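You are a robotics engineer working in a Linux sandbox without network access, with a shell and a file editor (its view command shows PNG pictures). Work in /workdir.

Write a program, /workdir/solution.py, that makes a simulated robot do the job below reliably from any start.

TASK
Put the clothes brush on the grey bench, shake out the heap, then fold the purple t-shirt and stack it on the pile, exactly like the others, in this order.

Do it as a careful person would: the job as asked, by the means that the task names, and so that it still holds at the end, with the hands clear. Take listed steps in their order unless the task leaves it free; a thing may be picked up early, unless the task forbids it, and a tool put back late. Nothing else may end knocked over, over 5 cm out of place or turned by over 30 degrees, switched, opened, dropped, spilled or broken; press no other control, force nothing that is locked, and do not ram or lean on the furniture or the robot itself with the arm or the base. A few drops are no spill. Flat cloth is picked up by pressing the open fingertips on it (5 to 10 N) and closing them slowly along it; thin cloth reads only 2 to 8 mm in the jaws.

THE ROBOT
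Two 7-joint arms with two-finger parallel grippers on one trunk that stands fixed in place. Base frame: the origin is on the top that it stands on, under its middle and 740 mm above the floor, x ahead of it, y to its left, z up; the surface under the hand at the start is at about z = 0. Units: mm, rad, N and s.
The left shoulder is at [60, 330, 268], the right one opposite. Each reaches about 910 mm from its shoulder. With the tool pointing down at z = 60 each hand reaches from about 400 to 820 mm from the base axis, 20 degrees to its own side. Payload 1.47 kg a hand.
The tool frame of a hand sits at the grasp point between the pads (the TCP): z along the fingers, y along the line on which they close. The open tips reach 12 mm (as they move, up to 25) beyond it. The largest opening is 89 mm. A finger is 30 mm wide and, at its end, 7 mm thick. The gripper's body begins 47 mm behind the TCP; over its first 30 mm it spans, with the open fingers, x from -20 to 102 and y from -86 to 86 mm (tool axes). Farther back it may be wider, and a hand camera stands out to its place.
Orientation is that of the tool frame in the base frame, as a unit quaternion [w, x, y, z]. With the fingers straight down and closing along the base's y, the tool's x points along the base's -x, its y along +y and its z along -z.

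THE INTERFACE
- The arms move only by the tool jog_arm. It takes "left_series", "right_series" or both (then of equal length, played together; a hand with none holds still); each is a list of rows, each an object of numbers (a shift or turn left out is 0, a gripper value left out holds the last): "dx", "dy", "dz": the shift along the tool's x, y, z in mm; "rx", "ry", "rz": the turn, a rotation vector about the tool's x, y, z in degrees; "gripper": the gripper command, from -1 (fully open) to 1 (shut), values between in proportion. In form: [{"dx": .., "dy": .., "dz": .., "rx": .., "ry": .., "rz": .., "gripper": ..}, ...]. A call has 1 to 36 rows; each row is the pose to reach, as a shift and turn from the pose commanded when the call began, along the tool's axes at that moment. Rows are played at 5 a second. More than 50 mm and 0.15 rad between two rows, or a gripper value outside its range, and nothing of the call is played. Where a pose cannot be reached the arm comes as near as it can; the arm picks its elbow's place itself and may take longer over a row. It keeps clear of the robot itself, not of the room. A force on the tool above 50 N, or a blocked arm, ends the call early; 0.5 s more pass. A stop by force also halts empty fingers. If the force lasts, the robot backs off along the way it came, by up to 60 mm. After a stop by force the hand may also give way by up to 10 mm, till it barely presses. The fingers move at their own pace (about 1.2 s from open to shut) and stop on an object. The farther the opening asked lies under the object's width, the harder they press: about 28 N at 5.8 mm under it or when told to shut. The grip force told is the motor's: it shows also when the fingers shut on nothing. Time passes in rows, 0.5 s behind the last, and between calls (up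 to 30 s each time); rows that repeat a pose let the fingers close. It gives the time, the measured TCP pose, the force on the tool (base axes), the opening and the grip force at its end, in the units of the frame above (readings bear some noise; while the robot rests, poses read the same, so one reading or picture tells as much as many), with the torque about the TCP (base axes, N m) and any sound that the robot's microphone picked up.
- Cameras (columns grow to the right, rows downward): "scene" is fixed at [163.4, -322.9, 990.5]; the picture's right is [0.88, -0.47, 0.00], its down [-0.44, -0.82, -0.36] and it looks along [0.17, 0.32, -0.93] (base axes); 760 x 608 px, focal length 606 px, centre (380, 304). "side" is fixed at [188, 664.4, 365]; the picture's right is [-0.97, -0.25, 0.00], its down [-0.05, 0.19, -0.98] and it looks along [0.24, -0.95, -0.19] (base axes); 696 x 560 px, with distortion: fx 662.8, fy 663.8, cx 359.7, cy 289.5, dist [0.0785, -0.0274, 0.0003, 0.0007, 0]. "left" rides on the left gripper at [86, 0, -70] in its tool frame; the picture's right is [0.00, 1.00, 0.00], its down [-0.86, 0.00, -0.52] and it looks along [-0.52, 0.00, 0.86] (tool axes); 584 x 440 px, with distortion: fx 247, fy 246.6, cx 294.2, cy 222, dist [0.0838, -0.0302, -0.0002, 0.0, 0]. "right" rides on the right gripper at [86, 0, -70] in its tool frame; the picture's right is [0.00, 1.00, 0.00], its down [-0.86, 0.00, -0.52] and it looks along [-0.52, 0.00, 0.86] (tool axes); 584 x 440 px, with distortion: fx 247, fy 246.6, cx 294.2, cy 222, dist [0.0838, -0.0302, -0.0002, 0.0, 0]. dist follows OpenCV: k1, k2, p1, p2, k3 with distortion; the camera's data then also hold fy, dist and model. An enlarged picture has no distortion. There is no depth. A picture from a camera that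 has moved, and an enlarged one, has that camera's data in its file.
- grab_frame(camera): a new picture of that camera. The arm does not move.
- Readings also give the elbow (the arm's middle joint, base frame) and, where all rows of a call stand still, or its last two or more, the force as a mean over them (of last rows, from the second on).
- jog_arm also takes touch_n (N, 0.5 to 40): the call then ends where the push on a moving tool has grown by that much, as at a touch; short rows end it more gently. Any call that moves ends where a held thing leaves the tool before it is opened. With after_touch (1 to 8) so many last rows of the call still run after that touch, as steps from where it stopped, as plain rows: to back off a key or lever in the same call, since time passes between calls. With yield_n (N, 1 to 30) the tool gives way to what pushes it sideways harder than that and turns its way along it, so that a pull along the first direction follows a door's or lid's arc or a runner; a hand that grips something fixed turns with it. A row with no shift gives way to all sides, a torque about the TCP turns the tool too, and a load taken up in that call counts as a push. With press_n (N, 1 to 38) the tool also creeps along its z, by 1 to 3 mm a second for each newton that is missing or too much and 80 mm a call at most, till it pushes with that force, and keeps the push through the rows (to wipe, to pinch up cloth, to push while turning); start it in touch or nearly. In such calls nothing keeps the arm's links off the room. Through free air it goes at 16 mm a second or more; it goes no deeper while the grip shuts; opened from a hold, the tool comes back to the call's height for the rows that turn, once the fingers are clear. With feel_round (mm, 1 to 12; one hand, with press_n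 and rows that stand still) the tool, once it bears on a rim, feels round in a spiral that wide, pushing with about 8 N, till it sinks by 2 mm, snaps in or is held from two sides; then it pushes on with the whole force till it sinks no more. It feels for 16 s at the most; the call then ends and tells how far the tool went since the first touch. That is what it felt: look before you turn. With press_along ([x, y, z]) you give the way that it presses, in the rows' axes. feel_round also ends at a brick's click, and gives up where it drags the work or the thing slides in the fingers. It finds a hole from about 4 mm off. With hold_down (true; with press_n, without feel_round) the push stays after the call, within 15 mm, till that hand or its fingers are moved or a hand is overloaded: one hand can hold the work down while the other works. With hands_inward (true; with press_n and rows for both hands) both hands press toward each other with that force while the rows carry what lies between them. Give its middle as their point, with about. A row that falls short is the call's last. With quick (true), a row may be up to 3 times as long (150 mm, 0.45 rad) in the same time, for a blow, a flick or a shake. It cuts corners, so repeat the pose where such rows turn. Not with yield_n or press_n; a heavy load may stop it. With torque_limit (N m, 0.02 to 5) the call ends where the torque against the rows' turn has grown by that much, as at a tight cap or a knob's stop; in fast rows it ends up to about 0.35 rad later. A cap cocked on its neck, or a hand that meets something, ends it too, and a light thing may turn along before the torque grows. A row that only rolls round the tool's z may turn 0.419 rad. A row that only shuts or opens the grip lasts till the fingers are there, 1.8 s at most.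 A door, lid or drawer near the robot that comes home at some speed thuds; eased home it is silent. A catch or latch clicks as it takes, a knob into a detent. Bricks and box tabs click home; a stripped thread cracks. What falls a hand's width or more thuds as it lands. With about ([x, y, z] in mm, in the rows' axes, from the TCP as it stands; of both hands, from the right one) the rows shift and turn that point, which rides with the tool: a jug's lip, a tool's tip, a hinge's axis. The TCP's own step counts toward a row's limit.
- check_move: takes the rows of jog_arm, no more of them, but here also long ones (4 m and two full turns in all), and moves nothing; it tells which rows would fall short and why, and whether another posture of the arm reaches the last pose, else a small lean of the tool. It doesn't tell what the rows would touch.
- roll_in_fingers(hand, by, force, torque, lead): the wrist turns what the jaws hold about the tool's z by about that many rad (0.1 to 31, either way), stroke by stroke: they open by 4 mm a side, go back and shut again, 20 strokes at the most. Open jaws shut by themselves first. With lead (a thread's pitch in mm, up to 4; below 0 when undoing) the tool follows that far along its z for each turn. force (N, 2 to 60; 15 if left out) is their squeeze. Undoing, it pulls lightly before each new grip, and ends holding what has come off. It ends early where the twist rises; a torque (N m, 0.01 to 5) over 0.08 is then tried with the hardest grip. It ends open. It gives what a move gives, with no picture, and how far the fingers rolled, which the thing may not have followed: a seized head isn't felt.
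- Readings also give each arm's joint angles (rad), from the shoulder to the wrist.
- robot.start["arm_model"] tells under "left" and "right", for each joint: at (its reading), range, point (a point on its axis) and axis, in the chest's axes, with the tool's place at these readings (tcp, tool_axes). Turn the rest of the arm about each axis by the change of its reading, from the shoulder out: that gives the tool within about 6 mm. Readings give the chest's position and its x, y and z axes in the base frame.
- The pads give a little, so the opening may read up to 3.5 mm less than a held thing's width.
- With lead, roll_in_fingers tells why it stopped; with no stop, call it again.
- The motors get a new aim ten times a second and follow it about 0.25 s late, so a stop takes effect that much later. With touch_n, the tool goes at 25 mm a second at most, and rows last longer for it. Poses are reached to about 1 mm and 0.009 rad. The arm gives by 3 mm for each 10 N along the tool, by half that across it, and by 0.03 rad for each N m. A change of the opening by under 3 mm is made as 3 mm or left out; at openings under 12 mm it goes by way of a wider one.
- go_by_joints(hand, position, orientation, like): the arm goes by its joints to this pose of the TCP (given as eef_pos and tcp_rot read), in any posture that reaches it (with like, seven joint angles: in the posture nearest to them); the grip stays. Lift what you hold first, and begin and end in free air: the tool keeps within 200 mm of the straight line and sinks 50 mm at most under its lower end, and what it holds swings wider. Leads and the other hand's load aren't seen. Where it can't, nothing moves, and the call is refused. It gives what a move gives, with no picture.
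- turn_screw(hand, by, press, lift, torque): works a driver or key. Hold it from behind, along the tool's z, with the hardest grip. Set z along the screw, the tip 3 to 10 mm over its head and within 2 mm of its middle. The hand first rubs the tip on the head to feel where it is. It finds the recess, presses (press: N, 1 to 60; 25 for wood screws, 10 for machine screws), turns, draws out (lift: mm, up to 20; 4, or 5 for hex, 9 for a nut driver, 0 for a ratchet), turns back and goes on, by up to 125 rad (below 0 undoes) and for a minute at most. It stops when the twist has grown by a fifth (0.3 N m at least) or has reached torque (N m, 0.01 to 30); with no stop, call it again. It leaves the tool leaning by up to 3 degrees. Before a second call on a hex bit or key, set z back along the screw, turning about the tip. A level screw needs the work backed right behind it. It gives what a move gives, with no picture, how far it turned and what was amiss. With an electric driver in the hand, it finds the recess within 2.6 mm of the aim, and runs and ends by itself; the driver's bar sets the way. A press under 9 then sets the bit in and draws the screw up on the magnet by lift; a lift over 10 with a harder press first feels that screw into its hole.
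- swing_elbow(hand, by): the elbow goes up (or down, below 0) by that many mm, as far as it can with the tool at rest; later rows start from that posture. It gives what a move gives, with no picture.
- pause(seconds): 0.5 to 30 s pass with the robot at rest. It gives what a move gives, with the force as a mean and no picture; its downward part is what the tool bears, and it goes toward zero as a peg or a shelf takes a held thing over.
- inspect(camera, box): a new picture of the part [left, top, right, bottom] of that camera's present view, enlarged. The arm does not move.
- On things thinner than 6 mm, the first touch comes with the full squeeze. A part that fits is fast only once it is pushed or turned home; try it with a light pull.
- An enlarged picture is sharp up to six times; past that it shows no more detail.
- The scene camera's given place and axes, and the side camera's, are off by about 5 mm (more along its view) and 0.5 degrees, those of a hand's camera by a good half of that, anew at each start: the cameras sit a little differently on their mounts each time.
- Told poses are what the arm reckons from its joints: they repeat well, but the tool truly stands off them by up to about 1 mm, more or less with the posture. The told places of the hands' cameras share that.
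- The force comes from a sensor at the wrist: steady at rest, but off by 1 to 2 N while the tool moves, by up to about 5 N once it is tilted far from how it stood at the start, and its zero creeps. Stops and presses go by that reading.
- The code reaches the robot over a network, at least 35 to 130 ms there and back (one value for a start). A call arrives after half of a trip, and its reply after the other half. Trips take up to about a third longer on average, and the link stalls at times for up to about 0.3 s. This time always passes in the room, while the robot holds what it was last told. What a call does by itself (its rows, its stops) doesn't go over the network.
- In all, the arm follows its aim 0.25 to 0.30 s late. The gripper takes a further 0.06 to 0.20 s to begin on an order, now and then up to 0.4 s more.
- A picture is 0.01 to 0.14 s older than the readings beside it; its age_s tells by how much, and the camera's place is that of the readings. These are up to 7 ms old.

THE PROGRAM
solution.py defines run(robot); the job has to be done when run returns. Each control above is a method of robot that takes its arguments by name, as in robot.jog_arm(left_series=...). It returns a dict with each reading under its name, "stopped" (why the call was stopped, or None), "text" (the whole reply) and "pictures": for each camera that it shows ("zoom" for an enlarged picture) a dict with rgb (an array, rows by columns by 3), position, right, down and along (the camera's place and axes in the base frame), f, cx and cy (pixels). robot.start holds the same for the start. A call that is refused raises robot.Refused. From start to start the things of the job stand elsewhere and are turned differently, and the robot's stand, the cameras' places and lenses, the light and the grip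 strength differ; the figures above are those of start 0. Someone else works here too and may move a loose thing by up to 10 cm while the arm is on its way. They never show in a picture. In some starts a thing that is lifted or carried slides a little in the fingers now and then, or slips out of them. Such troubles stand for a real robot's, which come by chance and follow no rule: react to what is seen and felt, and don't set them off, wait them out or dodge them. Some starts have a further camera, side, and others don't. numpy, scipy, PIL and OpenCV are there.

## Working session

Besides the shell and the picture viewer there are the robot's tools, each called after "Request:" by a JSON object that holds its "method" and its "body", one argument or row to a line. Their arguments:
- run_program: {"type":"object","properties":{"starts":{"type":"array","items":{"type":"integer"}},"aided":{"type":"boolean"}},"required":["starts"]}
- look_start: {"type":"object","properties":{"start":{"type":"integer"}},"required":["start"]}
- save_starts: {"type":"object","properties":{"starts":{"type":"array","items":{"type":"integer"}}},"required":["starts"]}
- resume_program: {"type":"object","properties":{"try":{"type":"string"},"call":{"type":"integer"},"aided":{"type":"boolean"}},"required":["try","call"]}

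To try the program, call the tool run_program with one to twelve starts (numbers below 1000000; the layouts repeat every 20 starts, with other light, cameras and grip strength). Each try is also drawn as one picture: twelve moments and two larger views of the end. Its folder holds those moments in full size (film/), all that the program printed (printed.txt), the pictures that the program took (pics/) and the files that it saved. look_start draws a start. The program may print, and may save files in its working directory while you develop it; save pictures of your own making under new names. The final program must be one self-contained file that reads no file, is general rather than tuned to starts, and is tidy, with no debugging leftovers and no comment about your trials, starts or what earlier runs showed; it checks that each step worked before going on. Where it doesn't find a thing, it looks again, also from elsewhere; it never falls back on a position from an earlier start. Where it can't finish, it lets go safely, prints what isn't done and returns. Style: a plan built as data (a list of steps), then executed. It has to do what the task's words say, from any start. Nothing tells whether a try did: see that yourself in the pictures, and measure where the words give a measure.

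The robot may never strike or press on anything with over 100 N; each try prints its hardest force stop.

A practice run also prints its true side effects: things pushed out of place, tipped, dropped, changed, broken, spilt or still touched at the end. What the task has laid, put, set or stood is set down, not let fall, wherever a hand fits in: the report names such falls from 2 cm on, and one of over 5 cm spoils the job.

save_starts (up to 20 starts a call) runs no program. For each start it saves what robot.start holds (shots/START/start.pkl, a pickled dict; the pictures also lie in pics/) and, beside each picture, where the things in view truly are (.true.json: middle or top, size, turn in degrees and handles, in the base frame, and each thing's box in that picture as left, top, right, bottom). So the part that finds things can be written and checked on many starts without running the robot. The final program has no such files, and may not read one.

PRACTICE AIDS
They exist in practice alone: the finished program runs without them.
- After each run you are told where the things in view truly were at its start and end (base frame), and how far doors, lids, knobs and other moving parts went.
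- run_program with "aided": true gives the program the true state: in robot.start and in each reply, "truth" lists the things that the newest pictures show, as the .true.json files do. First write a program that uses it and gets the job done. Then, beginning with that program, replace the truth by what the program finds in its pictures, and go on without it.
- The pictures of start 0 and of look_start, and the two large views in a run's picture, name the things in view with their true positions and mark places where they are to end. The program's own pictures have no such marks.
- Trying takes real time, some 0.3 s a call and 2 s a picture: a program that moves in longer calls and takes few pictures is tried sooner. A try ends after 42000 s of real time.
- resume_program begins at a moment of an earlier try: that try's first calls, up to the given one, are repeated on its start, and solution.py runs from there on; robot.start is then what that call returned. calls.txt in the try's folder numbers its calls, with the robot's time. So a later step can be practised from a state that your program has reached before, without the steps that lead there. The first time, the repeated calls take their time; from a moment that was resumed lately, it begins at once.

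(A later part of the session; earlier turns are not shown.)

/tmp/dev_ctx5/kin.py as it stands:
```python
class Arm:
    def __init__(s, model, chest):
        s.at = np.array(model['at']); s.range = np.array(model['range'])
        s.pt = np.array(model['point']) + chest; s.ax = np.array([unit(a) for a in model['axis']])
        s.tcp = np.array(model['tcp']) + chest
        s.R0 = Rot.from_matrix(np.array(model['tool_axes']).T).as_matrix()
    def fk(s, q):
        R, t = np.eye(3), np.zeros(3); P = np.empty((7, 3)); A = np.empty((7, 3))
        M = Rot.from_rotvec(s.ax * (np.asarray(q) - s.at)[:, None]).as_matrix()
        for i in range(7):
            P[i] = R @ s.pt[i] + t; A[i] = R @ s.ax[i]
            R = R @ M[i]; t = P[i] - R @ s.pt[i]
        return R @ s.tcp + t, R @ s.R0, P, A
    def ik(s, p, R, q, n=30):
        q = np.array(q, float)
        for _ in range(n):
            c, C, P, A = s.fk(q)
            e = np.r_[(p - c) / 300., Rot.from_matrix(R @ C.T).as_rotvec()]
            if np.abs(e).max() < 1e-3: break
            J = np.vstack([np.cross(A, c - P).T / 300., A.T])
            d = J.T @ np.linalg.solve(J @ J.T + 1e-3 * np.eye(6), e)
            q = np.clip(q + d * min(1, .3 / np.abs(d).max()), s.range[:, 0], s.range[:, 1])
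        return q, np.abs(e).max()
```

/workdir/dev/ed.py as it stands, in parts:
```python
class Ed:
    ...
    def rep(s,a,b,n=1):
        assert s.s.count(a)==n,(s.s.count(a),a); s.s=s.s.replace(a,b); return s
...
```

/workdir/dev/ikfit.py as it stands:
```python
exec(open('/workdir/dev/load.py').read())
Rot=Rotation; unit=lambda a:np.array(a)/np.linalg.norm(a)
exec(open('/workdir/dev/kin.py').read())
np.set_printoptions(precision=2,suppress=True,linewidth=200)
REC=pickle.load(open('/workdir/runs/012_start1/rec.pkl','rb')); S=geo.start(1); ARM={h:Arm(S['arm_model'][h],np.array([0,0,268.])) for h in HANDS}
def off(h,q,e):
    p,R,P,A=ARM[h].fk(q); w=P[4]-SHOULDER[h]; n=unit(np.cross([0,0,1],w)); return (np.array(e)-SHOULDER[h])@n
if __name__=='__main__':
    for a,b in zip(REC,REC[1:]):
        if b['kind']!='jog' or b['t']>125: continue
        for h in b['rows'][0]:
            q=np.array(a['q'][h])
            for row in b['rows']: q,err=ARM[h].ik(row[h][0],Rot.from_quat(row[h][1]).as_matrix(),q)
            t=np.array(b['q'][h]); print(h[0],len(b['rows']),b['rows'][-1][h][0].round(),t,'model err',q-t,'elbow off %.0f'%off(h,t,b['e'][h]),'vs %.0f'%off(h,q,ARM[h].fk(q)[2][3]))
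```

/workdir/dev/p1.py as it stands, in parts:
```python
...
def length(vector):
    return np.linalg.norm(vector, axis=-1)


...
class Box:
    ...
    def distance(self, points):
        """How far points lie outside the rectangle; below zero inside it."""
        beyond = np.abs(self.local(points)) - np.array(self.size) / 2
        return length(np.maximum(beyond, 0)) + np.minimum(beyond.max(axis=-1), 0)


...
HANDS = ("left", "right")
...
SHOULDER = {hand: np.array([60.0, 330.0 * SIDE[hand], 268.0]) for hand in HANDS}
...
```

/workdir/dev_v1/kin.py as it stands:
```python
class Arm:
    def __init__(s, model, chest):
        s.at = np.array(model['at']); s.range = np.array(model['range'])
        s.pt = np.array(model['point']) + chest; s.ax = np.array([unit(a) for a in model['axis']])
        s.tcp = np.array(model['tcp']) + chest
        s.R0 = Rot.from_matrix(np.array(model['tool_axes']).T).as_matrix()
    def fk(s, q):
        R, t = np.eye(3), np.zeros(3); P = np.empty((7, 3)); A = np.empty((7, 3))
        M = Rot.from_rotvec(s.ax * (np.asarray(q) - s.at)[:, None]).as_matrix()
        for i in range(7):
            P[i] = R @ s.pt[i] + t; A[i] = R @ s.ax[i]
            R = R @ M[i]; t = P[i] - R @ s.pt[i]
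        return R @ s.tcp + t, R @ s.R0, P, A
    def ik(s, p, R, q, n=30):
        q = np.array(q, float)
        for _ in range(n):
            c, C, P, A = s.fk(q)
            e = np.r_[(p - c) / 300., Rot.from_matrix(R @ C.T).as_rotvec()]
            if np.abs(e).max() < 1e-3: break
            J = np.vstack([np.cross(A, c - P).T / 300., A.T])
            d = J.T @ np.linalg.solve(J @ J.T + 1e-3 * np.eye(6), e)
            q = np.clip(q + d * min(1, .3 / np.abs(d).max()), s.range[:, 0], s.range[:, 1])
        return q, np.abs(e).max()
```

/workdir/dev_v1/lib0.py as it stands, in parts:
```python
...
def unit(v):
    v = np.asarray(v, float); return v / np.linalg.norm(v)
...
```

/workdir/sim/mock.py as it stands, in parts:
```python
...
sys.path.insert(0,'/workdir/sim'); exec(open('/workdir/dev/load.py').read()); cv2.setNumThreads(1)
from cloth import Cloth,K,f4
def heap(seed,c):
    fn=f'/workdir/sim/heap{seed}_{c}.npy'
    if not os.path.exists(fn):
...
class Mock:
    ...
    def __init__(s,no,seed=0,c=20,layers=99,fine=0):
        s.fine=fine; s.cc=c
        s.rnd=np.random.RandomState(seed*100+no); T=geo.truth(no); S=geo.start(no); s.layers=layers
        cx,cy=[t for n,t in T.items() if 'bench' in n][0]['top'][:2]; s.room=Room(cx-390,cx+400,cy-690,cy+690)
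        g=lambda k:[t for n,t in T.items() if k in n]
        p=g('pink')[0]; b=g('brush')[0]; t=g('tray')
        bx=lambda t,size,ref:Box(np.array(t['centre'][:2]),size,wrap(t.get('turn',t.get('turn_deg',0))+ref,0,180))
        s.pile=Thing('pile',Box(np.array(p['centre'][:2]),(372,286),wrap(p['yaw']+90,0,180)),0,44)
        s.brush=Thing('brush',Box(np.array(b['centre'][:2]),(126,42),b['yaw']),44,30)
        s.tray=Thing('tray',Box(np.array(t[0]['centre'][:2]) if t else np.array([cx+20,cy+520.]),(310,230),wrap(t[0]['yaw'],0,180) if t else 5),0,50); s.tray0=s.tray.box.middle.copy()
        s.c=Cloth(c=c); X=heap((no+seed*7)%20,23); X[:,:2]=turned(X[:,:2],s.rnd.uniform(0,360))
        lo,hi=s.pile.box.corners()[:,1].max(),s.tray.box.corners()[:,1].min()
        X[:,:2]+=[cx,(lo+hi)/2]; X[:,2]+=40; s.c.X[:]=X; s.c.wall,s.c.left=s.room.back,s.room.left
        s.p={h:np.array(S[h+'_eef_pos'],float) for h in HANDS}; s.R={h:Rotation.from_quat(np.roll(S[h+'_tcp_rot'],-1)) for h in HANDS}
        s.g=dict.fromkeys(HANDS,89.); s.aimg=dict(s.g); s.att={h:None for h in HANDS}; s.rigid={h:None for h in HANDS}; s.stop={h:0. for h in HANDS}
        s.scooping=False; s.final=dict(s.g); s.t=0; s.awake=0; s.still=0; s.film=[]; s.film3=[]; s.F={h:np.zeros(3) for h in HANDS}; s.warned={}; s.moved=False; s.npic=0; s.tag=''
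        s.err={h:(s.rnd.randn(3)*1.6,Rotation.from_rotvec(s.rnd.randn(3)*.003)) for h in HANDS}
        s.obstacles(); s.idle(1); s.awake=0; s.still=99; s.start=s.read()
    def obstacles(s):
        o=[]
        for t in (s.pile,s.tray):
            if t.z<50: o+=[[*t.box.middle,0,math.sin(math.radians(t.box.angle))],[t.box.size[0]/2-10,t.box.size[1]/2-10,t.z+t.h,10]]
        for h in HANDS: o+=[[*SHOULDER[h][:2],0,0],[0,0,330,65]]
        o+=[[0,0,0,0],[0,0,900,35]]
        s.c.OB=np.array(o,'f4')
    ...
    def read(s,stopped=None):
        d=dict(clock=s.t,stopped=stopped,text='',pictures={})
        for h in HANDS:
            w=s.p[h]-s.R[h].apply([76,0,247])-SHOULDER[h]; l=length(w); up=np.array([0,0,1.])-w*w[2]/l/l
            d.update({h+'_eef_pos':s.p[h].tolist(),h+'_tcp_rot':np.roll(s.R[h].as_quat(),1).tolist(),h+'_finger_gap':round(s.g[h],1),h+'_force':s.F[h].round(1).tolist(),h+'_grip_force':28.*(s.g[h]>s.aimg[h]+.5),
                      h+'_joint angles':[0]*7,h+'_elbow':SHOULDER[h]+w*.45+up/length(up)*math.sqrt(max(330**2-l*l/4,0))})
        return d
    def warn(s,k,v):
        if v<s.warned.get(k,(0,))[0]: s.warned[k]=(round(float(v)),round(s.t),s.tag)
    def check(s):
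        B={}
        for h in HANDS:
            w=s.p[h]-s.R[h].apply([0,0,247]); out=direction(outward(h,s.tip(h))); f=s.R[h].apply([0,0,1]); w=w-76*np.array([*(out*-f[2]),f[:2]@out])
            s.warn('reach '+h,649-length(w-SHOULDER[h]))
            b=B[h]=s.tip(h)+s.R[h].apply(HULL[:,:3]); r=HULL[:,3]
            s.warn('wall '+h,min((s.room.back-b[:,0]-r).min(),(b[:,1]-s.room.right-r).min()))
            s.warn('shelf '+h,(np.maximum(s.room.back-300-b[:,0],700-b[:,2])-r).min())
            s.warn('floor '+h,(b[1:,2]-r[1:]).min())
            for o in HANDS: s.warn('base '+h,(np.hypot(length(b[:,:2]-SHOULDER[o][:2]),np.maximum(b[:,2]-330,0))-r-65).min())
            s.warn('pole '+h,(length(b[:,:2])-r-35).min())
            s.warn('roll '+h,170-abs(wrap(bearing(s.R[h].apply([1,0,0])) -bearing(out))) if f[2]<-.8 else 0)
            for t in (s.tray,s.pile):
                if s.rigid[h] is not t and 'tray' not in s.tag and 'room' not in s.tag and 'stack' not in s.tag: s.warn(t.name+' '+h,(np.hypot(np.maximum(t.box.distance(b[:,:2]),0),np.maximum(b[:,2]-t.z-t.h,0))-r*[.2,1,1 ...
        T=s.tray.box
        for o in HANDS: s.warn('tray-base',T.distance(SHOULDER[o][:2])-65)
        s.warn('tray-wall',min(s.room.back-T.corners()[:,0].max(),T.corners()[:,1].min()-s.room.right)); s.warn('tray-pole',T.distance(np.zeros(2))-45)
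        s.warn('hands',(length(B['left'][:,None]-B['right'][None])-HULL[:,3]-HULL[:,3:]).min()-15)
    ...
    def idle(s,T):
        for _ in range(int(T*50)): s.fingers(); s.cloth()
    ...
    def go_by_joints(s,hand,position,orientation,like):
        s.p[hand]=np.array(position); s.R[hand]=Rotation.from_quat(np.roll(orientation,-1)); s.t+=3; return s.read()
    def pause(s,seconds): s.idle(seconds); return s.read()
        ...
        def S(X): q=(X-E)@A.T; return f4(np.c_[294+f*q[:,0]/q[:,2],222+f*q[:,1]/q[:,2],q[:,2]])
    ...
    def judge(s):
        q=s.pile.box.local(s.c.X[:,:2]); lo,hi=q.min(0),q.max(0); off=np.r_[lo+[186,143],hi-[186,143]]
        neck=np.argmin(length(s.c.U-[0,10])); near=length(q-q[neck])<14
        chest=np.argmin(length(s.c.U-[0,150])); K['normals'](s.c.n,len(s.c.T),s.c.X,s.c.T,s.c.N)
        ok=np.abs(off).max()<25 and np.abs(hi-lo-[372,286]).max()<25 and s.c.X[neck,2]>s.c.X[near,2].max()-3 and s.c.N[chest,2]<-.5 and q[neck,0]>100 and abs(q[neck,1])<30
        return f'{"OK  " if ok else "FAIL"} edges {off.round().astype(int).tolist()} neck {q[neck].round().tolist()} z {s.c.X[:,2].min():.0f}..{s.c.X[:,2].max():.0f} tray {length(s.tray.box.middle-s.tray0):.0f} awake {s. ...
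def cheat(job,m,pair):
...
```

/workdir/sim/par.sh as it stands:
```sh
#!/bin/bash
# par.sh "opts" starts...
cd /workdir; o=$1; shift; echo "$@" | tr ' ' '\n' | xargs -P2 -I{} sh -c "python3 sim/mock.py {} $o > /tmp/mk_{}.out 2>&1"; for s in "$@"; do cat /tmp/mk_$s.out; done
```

```bash
cd /workdir && cat dev/load.py && cat dev/e8.py | head -60 && python3 - <<'E'
exec(open('/workdir/dev/ikfit.py').read().split("if __name__")[0])
for h in HANDS:
    m=S['arm_model'][h]; print(h,{k:np.array(v).round(2).tolist() for k,v in m.items()})
p,R,P,A=ARM['right'].fk([0,0,0,1.5708,0,1.5708,0]); print(P,A,p)
E
```

```text
import sys,glob,time,os,pickle; sys.path.insert(0,'/workdir/dev')
for _f in ('p1','p2','p3','p4'):
    if os.path.exists(f'/workdir/dev/{_f}.py'): exec(compile(open(f'/workdir/dev/{_f}.py').read(),f'/workdir/dev/{_f}.py','exec'))
import geo
def rgb(v):
    c=np.exp(np.dstack([v.light+v.tint[...,1],v.light,v.light+v.tint[...,0]]))*140*v.seen[...,None]
    return np.clip(c,0,255).astype('u1')
def up(im): return np.ascontiguousarray(im[::-1,::-1])
def line(im,pts,col,close=True): cv2.polylines(im,[to_cells(pts)],close,col,1)
def sheet(ims,cols,scale=1,out='/tmp/m.png'):
    ims=list(ims)+[np.zeros_like(ims[0])]*(-len(ims)%cols)
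    m=np.vstack([np.hstack(ims[i:i+cols]) for i in range(0,len(ims),cols)]); cv2.imwrite(out,cv2.resize(m,None,fx=scale,fy=scale,interpolation=cv2.INTER_AREA))

import pickle
REC = []
def _rec(self, r, rows, options):
    REC.append(dict(kind='jog', rows=[{h: (v[0], v[1].as_quat()) for h, v in row.items()} for row in rows], opt=options, q={h: self.now[h + '_joint angles'] for h in HANDS}, e={h: self.now[h + '_elbow'] for h in HANDS}, t=self.now['clock']))
    pickle.dump(REC, open('rec.pkl', 'wb'))
_after(Arms, 'send', _rec)
def note(job, kind):
    n = job.arms.now; REC.append(dict(kind=kind, q={h: n[h + '_joint angles'] for h in HANDS}, e={h: n[h + '_elbow'] for h in HANDS}, t=n['clock']))
    log(kind, *[str(n[h + '_joint angles']) + str(n[h + '_elbow']) for h in HANDS], {k: v for k, v in n.items() if not k.startswith(('left_', 'right_', 'chest', 'pict', 'text', 'truth'))})
def steps(job, hand, way, n, speed=STEADY):
    a = job.arms.pose(hand); b = changed(a, Arms.POSE, way)
    for p in np.linspace(a, b, n + 1)[1:]: job.arms.move({hand: [{k: p[i] for k, i in Arms.POSE.items()}]}, speed=speed)
def ik(job):
    A = job.arms; note(job, 'start'); job.rest(*HANDS); note(job, 'rest')
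    for h in HANDS:
        s = SIDE[h]; o = [x for x in HANDS if x != h][0]
        A.unwind(h, [450, 330 * s, 300, 0, 0, 0, 0, 89]); note(job, 'unwind')
        steps(job, h, dict(heading=90), 4); steps(job, h, dict(heading=-90), 2); steps(job, h, dict(heading=0), 1)
        steps(job, h, dict(place=[420, -150 * s]), 5); steps(job, h, dict(place=[280, 560 * s]), 2, FAST)
        for by in (200, 200): A.now = job.robot.swing_elbow(hand=h, by=by); note(job, 'swing')
        steps(job, h, dict(place=[300, 100 * s], z=560, heading=90), 5); steps(job, h, dict(place=[250, 450 * s], z=200), 5)
        steps(job, h, dict(heading=0), 3); steps(job, h, dict(place=[400, 0], z=260), 1, FAST); steps(job, h, dict(place=[260, 500 * s]), 1, FAST)
        for by in (200, -60, 200): A.now = job.robot.swing_elbow(hand=h, by=by); note(job, 'swing')
        job.rest(h)
def slide(job):
    A = job.arms; place = np.array([job.room.back - 150, job.lane[0] + 90])
    for mode, force, lift in [('plain', 6, 0), ('plain', 3, 0), ('plain', 3, 1), ('plain', 3, 2), ('press', 2, 0), ('press', 4, 0), ('press', 6, 0), ('split', 6, 0), ('split', 3, 0)]:
        poses = job.scoop_poses('right', place, -90, 52, 14); path = [{name: pose[index] for name, index in Arms.POSE.items()} for pose in poses]
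        log('MODE', mode, force, lift, poses[0])
        try:
            A.move({'right': [{**path[0], 'z': 200}, {'z': path[0]['z'] + 3, 'speed': 35}]}); A.move({'right': [{}] * 5}, speed=STEADY, press_n=force)
            off = A.pose('right')[2] - path[0]['z']; log('offset', off)
            path = [{**w, 'z': w['z'] + off + lift} for w in path]; path.append({'opening': 0, 'z': path[-1]['z']})
            if mode == 'split':
                for k in range(1, len(path), 2):
                    A.move({'right': path[k:k + 2]}, speed=STEADY); log('   want z', path[min(k + 1, len(path) - 1)]['z'], A.pose('right')[2])
            else: A.move({'right': path[1:] + [{}, {}]}, speed=STEADY, **({'press_n': force} if mode == 'press' else {'touch_n': 15}))
            log('end', A.pose('right'), path[-1]['z'])
        except Trouble as t: log('TROUBLE', str(t))
        A.move({'right': [dict(z=60)]})
    A.move({'right': [dict(z=250)]})
_new = [Step(f.__name__, f) for f in (ik, slide)]
for _s in _new: _step(_s)
PLAN[1:] = _new
Arms.keep_elbow_up = lambda *a: NoneTraceback (most recent call last):
  File "<stdin>", line 3, in <module>
numpy._core._exceptions._UFuncOutputCastingError: Cannot cast ufunc 'multiply' output from dtype('float64') to dtype('bool') with casting rule 'same_kind'
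```

```bash
cd /workdir && ls runs | tail -30; grep -h "TEXT" runs/011_start*/log.txt | cut -c1-420 | head -24
```

```text
009_start13
009_start16
009_start17
009_start5
009_start7
009_start8
010_start0
010_start1
010_start13
010_start18
010_start19
010_start2
010_start3
010_start4
010_start6
010_start7
010_start8
010_start9
011_start0
011_start12
011_start15
011_start16
011_start19
011_start2
011_start3
011_start4
011_start7
011_start8
012_start1
012_start17
  88.0    TEXT ([42.9, 98.0, 137.6]) {stopped: None, clock: 88.0, left hand out of reach, approached as far as the arm can: row 5 (row 5: the arm would meet the other arm; short by 27.0 mm and 0.017 rad), left joints allow a turn about the tool's z of: (4.0, -2.3)} clock: 88.0 / left_eef_pos: [242.5, -89.5, 173.6] / left_tcp_rot: [0.035, 0.998, -0.037, 0.021] / left_force: [0.5, -0.7, -0.5] / left_torque: [0.08, 0.08
  89.0    TEXT ([35.0, 75.7, 125.5]) {stopped: None, clock: 89.0, left hand out of reach, approached as far as the arm can: row 2 (row 2: the arm would meet the other arm; short by 92.0 mm and 0.087 rad), left joints allow a turn about the tool's z of: (0.0, -2.1)} clock: 89.0 / left_eef_pos: [243.6, -89.7, 173.9] / left_tcp_rot: [0.037, 0.998, -0.037, 0.022] / left_force: [0.6, -0.5, -0.3] / left_torque: [0.06, 0.1,
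  89.8    TEXT ([-0.9, 1.6, 1.9]) {stopped: None, clock: 89.8, left hand out of reach, approached as far as the arm can: row 1 (row 1: the arm would meet the other arm; short by 3.0 mm and 0.087 rad), left joints allow a turn about the tool's z of: (0.0, -2.1)} clock: 89.8 / left_eef_pos: [243.6, -89.8, 173.9] / left_tcp_rot: [0.037, 0.998, -0.037, 0.022] / left_force: [0.7, -0.6, -0.2] / left_torque: [0.07, 0.11, -0
  90.6    TEXT ([2.2, 101.5, 132.9]) {stopped: None, clock: 90.6, left hand out of reach, approached as far as the arm can: row 1 (row 1: the arm would meet the other arm; short by 56.0 mm and 0.052 rad), left joints allow a turn about the tool's z of: (0.0, -2.1)} clock: 90.6 / left_eef_pos: [243.6, -89.8, 173.9] / left_tcp_rot: [0.037, 0.998, -0.037, 0.022] / left_force: [0.7, -0.6, -0.2] / left_torque: [0.07, 0.1,
  91.4    TEXT ([-26.4, -679.9, -158.1], [-1.3, 0.4, -0.6]) {stopped: None, clock: 91.4, left hand out of reach, approached as far as the arm can: row 1 (row 1: the arm would meet the other arm; short by 98.0 mm and 0.087 rad), left joints allow a turn about the tool's z of: (4.0, -2.3), right joints allow a turn about the tool's z of: (0.0, 0.0)} clock: 91.4 / left_eef_pos: [243.6, -89.9, 173.9] / left_tcp_rot: [0.0
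  92.8    TEXT ([-157.7, -357.6, -185.5], [-98.2, -466.9, -28.9]) {stopped: None, clock: 92.8, left hand out of reach, approached as far as the arm can: row 1 (row 1: the arm would meet the other arm; short by 47.0 mm and 0.087 rad), left joints allow a turn about the tool's z of: (4.0, -2.6), right joints allow a turn about the tool's z of: (0.0, 0.0)} clock: 92.8 / left_eef_pos: [243.6, -89.7, 174.9] / left_tcp_rot
  93.6    TEXT ([-26.3, -679.8, -151.9], [-1.1, 0.4, -0.6]) {stopped: None, clock: 93.6, left hand out of reach, approached as far as the arm can: row 1 (row 1: the arm would meet the other arm; short by 93.0 mm and 0.087 rad), left joints allow a turn about the tool's z of: (0.0, -1.9), right joints allow a turn about the tool's z of: (0.0, 0.0)} clock: 93.6 / left_eef_pos: [243.7, -89.8, 180.1] / left_tcp_rot: [0.0
  94.5    TEXT ([-157.7, -357.7, -180.4], [-98.2, -466.9, -29.0]) {stopped: None, clock: 94.5, left hand out of reach, approached as far as the arm can: row 1 (row 1: the arm would meet the other arm; short by 42.0 mm and 0.07 rad), left joints allow a turn about the tool's z of: (0.0, -1.9), right joints allow a turn about the tool's z of: (0.0, 0.0)} clock: 94.5 / left_eef_pos: [243.6, -89.8, 180.0] / left_tcp_rot:
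  95.3    TEXT ([-26.4, -679.8, -152.0], [-1.1, 0.4, -0.6]) {stopped: None, clock: 95.3, left hand out of reach, approached as far as the arm can: row 1 (row 1: the arm would meet the other arm; short by 92.0 mm and 0.07 rad), left joints allow a turn about the tool's z of: (0.0, -1.9), right joints allow a turn about the tool's z of: (0.0, 0.0)} clock: 95.3 / left_eef_pos: [243.6, -89.8, 180.0] / left_tcp_rot: [0.03
 101.2    TEXT ([3.3, -2.4, 4.2]) {stopped: None, clock: 101.2, left joints allow a turn about the tool's z of: (2.6, -4.9)} clock: 101.2 / left_eef_pos: [328.1, -20.6, 45.2] / left_tcp_rot: [0.001, -0.534, 0.845, -0.005] / left_force: [2.1, 0.6, 8.9] / left_torque: [-0.23, -0.17, 0.05] / left_finger_gap: 61.6 / left_grip_force: 3.0 / left_joint angles: [0.653, 0.234, 0.258, 2.361, -0.115, 0.546, -1.012] / left_elbow
 172.4    TEXT ([-0.5, 4.5, -3.5], [-1.1, -4.8, 0.9]) {stopped: None, clock: 172.4, left joints allow a turn about the tool's z of: (4.5, -1.6), right joints allow a turn about the tool's z of: (2.3, -4.0)} clock: 172.4 / left_eef_pos: [468.1, -242.9, 28.3] / left_tcp_rot: [-0.032, 0.976, -0.033, 0.211] / left_force: [-1.4, 19.3, 1.8] / left_torque: [-1.67, 0.01, -1.89] / left_finger_gap: 58.4 / left_grip_force: 0.4 
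 176.7    TEXT ([6.3, 5.1, 10.6], [-0.8, 2.8, 2.6]) {stopped: stopped in row 3 (right hand): the force on the tool passed its limit at 65 N (the readings are from after the stop) (hand on the other arm); the commanded pose is now the measured one, clock: 176.7, left hand out of reach, approached as far as the arm can: row 3 (row 3: the arm would meet the other arm; short by 5.0 mm and 0.035 rad), left joints allow a 
 189.7    TEXT ([0.3, 5.1, -2.3], [-0.5, -3.7, 0.4]) {stopped: None, clock: 189.7, left joints allow a turn about the tool's z of: (4.5, -1.9), right joints allow a turn about the tool's z of: (3.1, -4.0), stops so far: 4, the hardest at 65 N} clock: 189.7 / left_eef_pos: [468.9, -242.3, 29.5] / left_tcp_rot: [-0.034, 0.977, -0.033, 0.209] / left_force: [-1.8, 19.8, 1.1] / left_torque: [-1.6, 0.02, -1.9] / left_finge
 194.0    TEXT ([4.8, 4.8, 0.3], [1.8, -0.1, 0.9]) {stopped: None, clock: 194.0, left joints allow a turn about the tool's z of: (4.4, -1.9), right joints allow a turn about the tool's z of: (2.3, -4.0), stops so far: 5, the hardest at 65 N} clock: 194.0 / left_eef_pos: [481.1, -236.5, 28.2] / left_tcp_rot: [-0.152, 0.966, -0.032, 0.206] / left_force: [-0.1, 1.3, 1.4] / left_torque: [-0.18, 0.05, -0.06] / left_finger
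 156.5    TEXT ([-0.1, 0.3, -4.5], [0.1, -0.2, -9.3]) {stopped: None, clock: 156.5, right hand out of reach, approached as far as the arm can: row 2 (row 2: the arm would meet the robot's body; short by 5.0 mm and 0.0 rad), left joints allow a turn about the tool's z of: (4.4, -2.4), right joints allow a turn about the tool's z of: (0.2, 0.0), stops so far: 1, the hardest at 50 N} clock: 156.5 / left_eef_pos: [437.7,
 157.4    TEXT ([-0.0, 0.2, 0.2], [0.2, 0.2, -4.7]) {stopped: None, clock: 157.4, right hand out of reach, approached as far as the arm can: row 2 (row 2: the arm would meet the robot's body; short by 4.0 mm and 0.0 rad), left joints allow a turn about the tool's z of: (4.4, -2.4), right joints allow a turn about the tool's z of: (0.2, 0.0), stops so far: 1, the hardest at 50 N} clock: 157.4 / left_eef_pos: [437.7, -
 161.8    TEXT ([-0.0, 0.2, -161.2], [-0.1, -0.0, -209.0]) {stopped: None, clock: 161.8, right hand out of reach, approached as far as the arm can: row 7 (row 7: the arm would meet the robot's body; short by 42.0 mm and 0.0 rad), left joints allow a turn about the tool's z of: (4.4, -2.3), right joints allow a turn about the tool's z of: (0.3, 0.0), stops so far: 1, the hardest at 50 N} clock: 161.8 / left_eef_pos: [
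 164.2    TEXT ([-0.4, 0.4, -160.8], [-0.0, -0.0, -209.4]) {stopped: None, clock: 164.2, right hand out of reach, approached as far as the arm can: row 5 (row 5: the arm would meet the robot's body; short by 42.0 mm and 0.0 rad), left joints allow a turn about the tool's z of: (4.4, -2.3), right joints allow a turn about the tool's z of: (0.2, 0.0), stops so far: 1, the hardest at 50 N} clock: 164.2 / left_eef_pos: [
 165.7    TEXT ([0.6, -1.1, -157.7], [-0.1, 0.1, -209.1]) {stopped: None, clock: 165.7, right hand out of reach, approached as far as the arm can: row 4 (row 4: the arm would meet the robot's body; short by 42.0 mm and 0.0 rad), left joints allow a turn about the tool's z of: (4.4, -2.3), right joints allow a turn about the tool's z of: (0.2, 0.0), stops so far: 1, the hardest at 50 N} clock: 165.7 / left_eef_pos: [4
 166.6    TEXT ([-0.7, 1.3, -122.7], [0.0, -0.1, -167.5]) {stopped: None, clock: 166.6, right hand out of reach, approached as far as the arm can: row 2 (row 2: the arm would meet the robot's body; short by 42.0 mm and 0.0 rad), left joints allow a turn about the tool's z of: (4.2, -2.3), right joints allow a turn about the tool's z of: (0.2, 0.0), stops so far: 1, the hardest at 50 N} clock: 166.6 / left_eef_pos: [4
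 168.4    TEXT ([1.2, -0.3, -78.2], [0.1, 0.0, -125.6]) {stopped: None, clock: 168.4, right hand out of reach, approached as far as the arm can: row 2 (row 2: the arm would meet the robot's body; short by 42.0 mm and 0.0 rad), left joints allow a turn about the tool's z of: (4.2, -2.3), right joints allow a turn about the tool's z of: (0.3, 0.0), stops so far: 1, the hardest at 50 N} clock: 168.4 / left_eef_pos: [438
 169.3    TEXT ([-0.3, -0.8, -40.6], [0.1, 0.0, -83.7]) {stopped: None, clock: 169.3, right hand out of reach, approached as far as the arm can: row 2 (row 2: the arm would meet the robot's body; short by 42.0 mm and 0.0 rad), left joints allow a turn about the tool's z of: (4.0, -2.3), right joints allow a turn about the tool's z of: (0.2, 0.0), stops so far: 1, the hardest at 50 N} clock: 169.3 / left_eef_pos: [438
 170.6    TEXT ([-1.8, 2.2, -29.5], [-0.1, 0.0, -41.9]) {stopped: None, clock: 170.6, left hand out of reach, approached as far as the arm can: row 2 (row 2: the arm is stretched; short by 31.0 mm and 0.0 rad), right hand out of reach, approached as far as the arm can: row 2 (row 2: the arm would meet the robot's body; short by 42.0 mm and 0.0 rad), left joints allow a turn about the tool's z of: (4.0, -2.3), right j
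 171.5    TEXT ([166.4, -726.4, -43.5], [-71.9, 419.7, -295.4]) {stopped: None, clock: 171.5, right hand out of reach, approached as far as the arm can: row 1 (row 1: the arm would meet the robot's body; short by 66.0 mm and 0.0 rad), left joints allow a turn about the tool's z of: (4.2, -2.3), right joints allow a turn about the tool's z of: (0.0, 0.0), stops so far: 1, the hardest at 50 N} clock: 171.5 / left_eef_p
```

```bash
cd /workdir && python3 - <<'E'
exec(open('/workdir/dev/ikfit.py').read().split("if __name__")[0])
for h in HANDS:
    m=S['arm_model'][h]; print(h,m)
p,R,P,A=ARM['right'].fk([0,0,0,1.5708,0,1.5708,0]); print(P,A,p)
for r in REC[:8]:
    print(r['kind'],r['q']['right'],r['e']['right'],ARM['right'].fk(r['q']['right'])[2][3])
E
```

```text
left {'at': [0.86865, -0.31084, -0.21607, 2.13349, -0.06754, 1.31353, -2.46109], 'range': [[-3.05433, 3.05433], [-2.02458, 2.05949], [-3.05433, 3.05433], [-0.05236, 3.15905], [-3.05433, 3.05433], [-1.65806, 3.10669], [-3.05433, 3.05433]], 'point': [[60.0, 330.0, 0.0], [60.0, 330.0, 0.0], [2.1, 398.4, 279.0], [42.2, 368.4, 294.7], [318.4, 151.9, 282.0], [318.4, 151.9, 282.0], [377.4, 104.1, 185.0]], 'axis': [[0.0, 0.0, -1.0], [0.7634, 0.6459, 0.0], [0.1976, -0.2335, -0.9521], [0.6138, 0.7867, -0.0656], [-0.7519, 0.6079, 0.2552], [0.6287, 0.7777, -0.0003], [0.0008, -0.0002, 1.0]], 'slides': [False, False, False, False, False, False, False], 'tcp': [377.3, 104.2, 35.2], 'tool_axes': [[-1.0, -0.0007, 0.0008], [-0.0007, 1.0, 0.0002], [-0.0008, 0.0002, -1.0]]}
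right {'at': [1.53188, -0.80617, -0.84666, 1.94901, -0.58277, 1.76104, -2.39791], 'range': [[-3.05433, 3.05433], [-2.02458, 2.05949], [-3.05433, 3.05433], [-0.05236, 3.15905], [-3.05433, 3.05433], [-1.65806, 3.10669], [-3.05433, 3.05433]], 'point': [[60.0, -330.0, 0.0], [60.0, -330.0, 0.0], [51.8, -541.3, 202.9], [92.0, -518.8, 228.0], [359.4, -330.7, 356.1], [359.4, -330.7, 356.1], [415.3, -279.2, 259.1]], 'axis': [[0.0, 0.0, 1.0], [-0.9992, 0.039, 0.0], [-0.0281, -0.7211, 0.6922], [-0.6418, 0.544, 0.5406], [0.7226, 0.665, 0.1887], [-0.6772, 0.7358, 0.0001], [-0.0004, -0.0002, -1.0]], 'slides': [False, False, False, False, False, False, False], 'tcp': [415.2, -279.2, 109.3], 'tool_axes': [[-1.0, -0.0003, 0.0004], [-0.0003, 1.0, -0.0002], [-0.0004, -0.0002, -1.0]]}
[[  60.   -330.    268.  ]
 [  60.   -330.    268.  ]
 [  60.03 -330.05  561.06]
 [ 112.5  -330.04  561.08]
 [ 454.98 -330.11  638.55]
 [ 454.98 -330.11  638.55]
 [ 531.03 -330.09  541.59]] [[ 0.  0.  1.]
 [ 0.  1.  0.]
 [-0. -0.  1.]
 [ 0.  1.  0.]
 [ 1. -0.  0.]
 [ 0.  1. -0.]
 [ 0. -0. -1.]] [ 531.08 -330.12  391.79]
jog [0.003, -0.744, 0.0, 2.377, -0.005, 1.093, 0.005] [-99.9, -331.0, 518.9] [ -99.86 -330.5   519.19]
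jog [-0.244, -0.866, -0.134, 2.475, -0.152, 1.145, 0.141] [-125.9, -291.1, 497.2] [-125.63 -291.03  497.51]
start [-0.244, -0.866, -0.134, 2.475, -0.152, 1.145, 0.141] [-125.9, -291.1, 497.2] [-125.63 -291.03  497.51]
jog [-0.358, -0.527, -0.311, 2.204, -0.152, 1.443, 0.155] [-43.1, -308.9, 546.1] [ -43.23 -308.55  546.45]
rest [-0.358, -0.527, -0.311, 2.204, -0.152, 1.443, 0.155] [-43.1, -308.9, 546.1] [ -43.23 -308.55  546.45]
unwind [-0.358, -0.527, -0.307, 2.206, -0.155, 1.442, 0.157] [-43.1, -309.0, 546.9] [ -43.11 -308.38  546.49]
jog [-0.358, -0.527, -0.307, 2.206, -0.155, 1.442, 0.157] [-43.1, -309.0, 546.9] [ -43.11 -308.38  546.49]
jog [-0.358, -0.527, -0.307, 2.206, -0.155, 1.442, 0.157] [-43.1, -309.0, 546.9] [ -43.11 -308.38  546.49]
```

```bash
cd /workdir && cat dev/ed.py && python3 - <<'E'
import sys; sys.path.insert(0,'dev')
from ed import Ed
with Ed('sim/mock.py') as e:
    e.rep("from cloth import Cloth,K,f4\n","from cloth import Cloth,K,f4\nRot=Rotation; unit=lambda a:np.array(a)/np.linalg.norm(a); exec(open('/workdir/dev/kin.py').read())\n")
    e.rep("        s.obstacles(); s.idle(1);","        s.arm={h:Arm(S['arm_model'][h],np.array([0,0,268.])) for h in HANDS}; s.q={h:np.array(S[h+'_joint angles']) for h in HANDS}; s.swings=0\n        s.obstacles(); s.idle(1);")
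    e.rep("""h+'_joint angles':[0]*7,h+'_elbow':SHOULDER[h]+w*.45+up/length(up)*math.sqrt(max(330**2-l*l/4,0))})""","""h+'_joint angles':s.q[h].round(2).tolist(),h+'_elbow':s.arm[h].fk(s.q[h])[2][3]})""")
    e.rep("    def check(s):\n        B={}\n","""    def joints(s):
        L={}
        for h in HANDS:
            s.q[h],err=s.arm[h].ik(s.p[h],s.R[h].as_matrix(),s.q[h]); s.warn('ik '+h,6-err*300); _,_,P,A=s.arm[h].fk(s.q[h])
            knee=P[4]+A[4]*((P[3]-P[4])@A[4]); ch=[P[1],P[3],knee,P[4],P[6],s.p[h]-s.R[h].apply([0,0,130])]; L[h]=l=np.vstack([np.linspace(a,b,8) for a,b in zip(ch,ch[1:])])
            s.warn('ARM-rightwall '+h,l[:,1].min()-60-s.room.right); s.warn('ARM-pole '+h,length(l[:,:2]).min()-55-40); s.warn('ARM-shelf '+h,np.maximum(s.room.back-300-l[:,0],700-l[:,2]).min()-52)
            s.warn('ARM-tray '+h,np.hypot(np.maximum(s.tray.box.distance(l[8:,:2]),0),np.maximum(l[8:,2]-s.tray.z-50,0)).min()-60 if s.rigid[h] is not s.tray else 0)
            s.warn('ARM-low '+h,l[:26,2].min()-230); s.warn('ARM-near '+h,length(P[4]-SHOULDER[h])-180)
            s.warn('ARM-limit '+h,np.degrees(np.minimum(s.q[h]-s.arm[h].range[:,0],s.arm[h].range[:,1]-s.q[h]).min())-6)
            s.warn('ARM-off '+h,130-abs((P[3]-SHOULDER[h])@unit(np.cross([0,0,1],P[4]-SHOULDER[h]))))
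            o=[x for x in HANDS if x!=h][0]; s.warn('ARM-foot '+h,np.hypot(length(l[:,:2]-SHOULDER[o][:2]),np.maximum(l[:,2]-300,0)).min()-125)
        s.warn('ARM-arms',length(L['left'][:,None]-L['right'][None]).min()-125)
    def swing_elbow(s,hand,by):
        h=hand; s.swings+=1; R=s.R[h].as_matrix()
        for _ in range(60):
            c,C,P,A=s.arm[h].fk(s.q[h]); n=np.linalg.svd(np.vstack([np.cross(A,c-P).T/300,A.T]))[2][-1]
            z=[s.arm[h].fk(s.q[h]+k*.05*n)[2][3][2] for k in (-1,0,1)]; k=np.argmax(z)-1
            if not k: break
            s.q[h]=s.q[h]+k*.05*n; s.joints()
        s.idle(1); return s.read()
    def check(s):
        B={}; s.joints()
""")
    e.rep("""s.R[hand]=Rotation.from_quat(np.roll(orientation,-1)); s.t+=3;""","""s.R[hand]=Rotation.from_quat(np.roll(orientation,-1)); s.q[hand]=s.arm[hand].ik(s.p[hand],s.R[hand].as_matrix(),like)[0]; s.t+=3;""")
    e.rep("""pics {s.npic}'""","""pics {s.npic} swings {s.swings}'""")
E
cd /workdir; time EXTRA=/workdir/dev/e7.py sim/par.sh "lim=200" 4 12 8 19
```

```text
class Ed:
    def __init__(s,f): s.f=f; s.s=open(f).read()
    def rep(s,a,b,n=1):
        assert s.s.count(a)==n,(s.s.count(a),a); s.s=s.s.replace(a,b); return s
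    def between(s,a,b,new):
        i=s.s.index(a); j=s.s.index(b,i); s.s=s.s[:i]+new+s.s[j:]; return s
    def __enter__(s): return s
    def __exit__(s,t,*a):
        if not t: open(s.f,'w').write(s.s)
4 [] FAIL edges [-65, 1151, -192, 1134] neck [-17.0, 1231.0] z -697..-153 tray 4 awake 6s t 232 pics 25 swings 0 12s {'ARM-off left': (-160, 217, 'put the tray back'), 'ARM-off right': (-110, 182, 'stack'), 'ARM-rightwall right': (-72, 170, 'stack'), 'ARM-near left': (-46, 190, 'extra'), 'ARM-limit left': (-6, 190, 'extra'), 'pile left': (-2, 141, 'hem'), 'ARM-arms': (-11, 153, 'hem'), 'ik left': (-142, 192, 'extra'), 'ARM-low left': (-57, 191, 'extra'), 'base left': (-13, 191, 'extra')}
12 [] FAIL edges [-123, 1339, -279, 1275] neck [-189.0, 1242.0] z -749..-125 tray 6 awake 6s t 241 pics 23 swings 0 11s {'ARM-off right': (-151, 145, 'hem'), 'ARM-pole right': (-94, 159, 'stack'), 'ARM-low right': (-95, 112, 'first'), 'ARM-limit right': (-6, 111, 'first'), 'ARM-near left': (-46, 112, 'first'), 'ARM-limit left': (-6, 112, 'first'), 'ik left': (-145, 191, 'extra'), 'ARM-low left': (-45, 121, 'second'), 'ARM-off left': (-117, 191, 'extra'), 'hands': (-52, 145, 'hem'), 'ARM-arms': (-83, 153, 'hem'), 'ARM-near right': (-15, 142, 'hem'), 'base left': (-13, 191, 'extra')}
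8 [] FAIL edges [-109, 1330, -163, 1318] neck [-204.0, 1402.0] z -618..-134 tray 3 awake 6s t 221 pics 23 swings 0 12s {'ARM-off left': (-160, 196, 'put the tray back'), 'ARM-pole left': (-8, 60, 'make room'), 'ARM-off right': (-43, 83, 'first'), 'ARM-near left': (-46, 179, 'extra'), 'pile left': (-2, 132, 'hem'), 'ARM-near right': (-4, 135, 'hem'), 'ARM-arms': (-11, 143, 'hem'), 'ARM-limit left': (-6, 179, 'extra'), 'ik left': (-144, 179, 'extra'), 'ARM-low left': (-44, 179, 'extra'), 'base left': (-13, 180, 'extra')}
19 [] FAIL edges [-555, 1189, -660, 1167] neck [-557.0, 1161.0] z -802..-129 tray 4 awake 6s t 241 pics 23 swings 0 13s {'ARM-off right': (-157, 212, 'put the tray back'), 'ARM-pole right': (-47, 69, 'make room'), 'ARM-near left': (-46, 112, 'first'), 'ARM-limit left': (-6, 112, 'first'), 'ARM-near right': (-43, 142, 'hem'), 'ARM-limit right': (-5, 230, 'put the tray back'), 'ik left': (-1023, 180, 'stack'), 'ARM-off left': (-114, 134, 'hem'), 'hands': (-52, 144, 'hem'), 'ARM-arms': (-78, 152, 'hem'), 'ARM-low left': (-247, 180, 'stack'), 'reach left': (-30, 177, 'stack'), 'base left': (-13, 188, 'extra'), 'ARM-tray left': (-55, 234, 'put the tray back')}
real	0m25.807s
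user	0m48.065s
sys	0m1.073s
```

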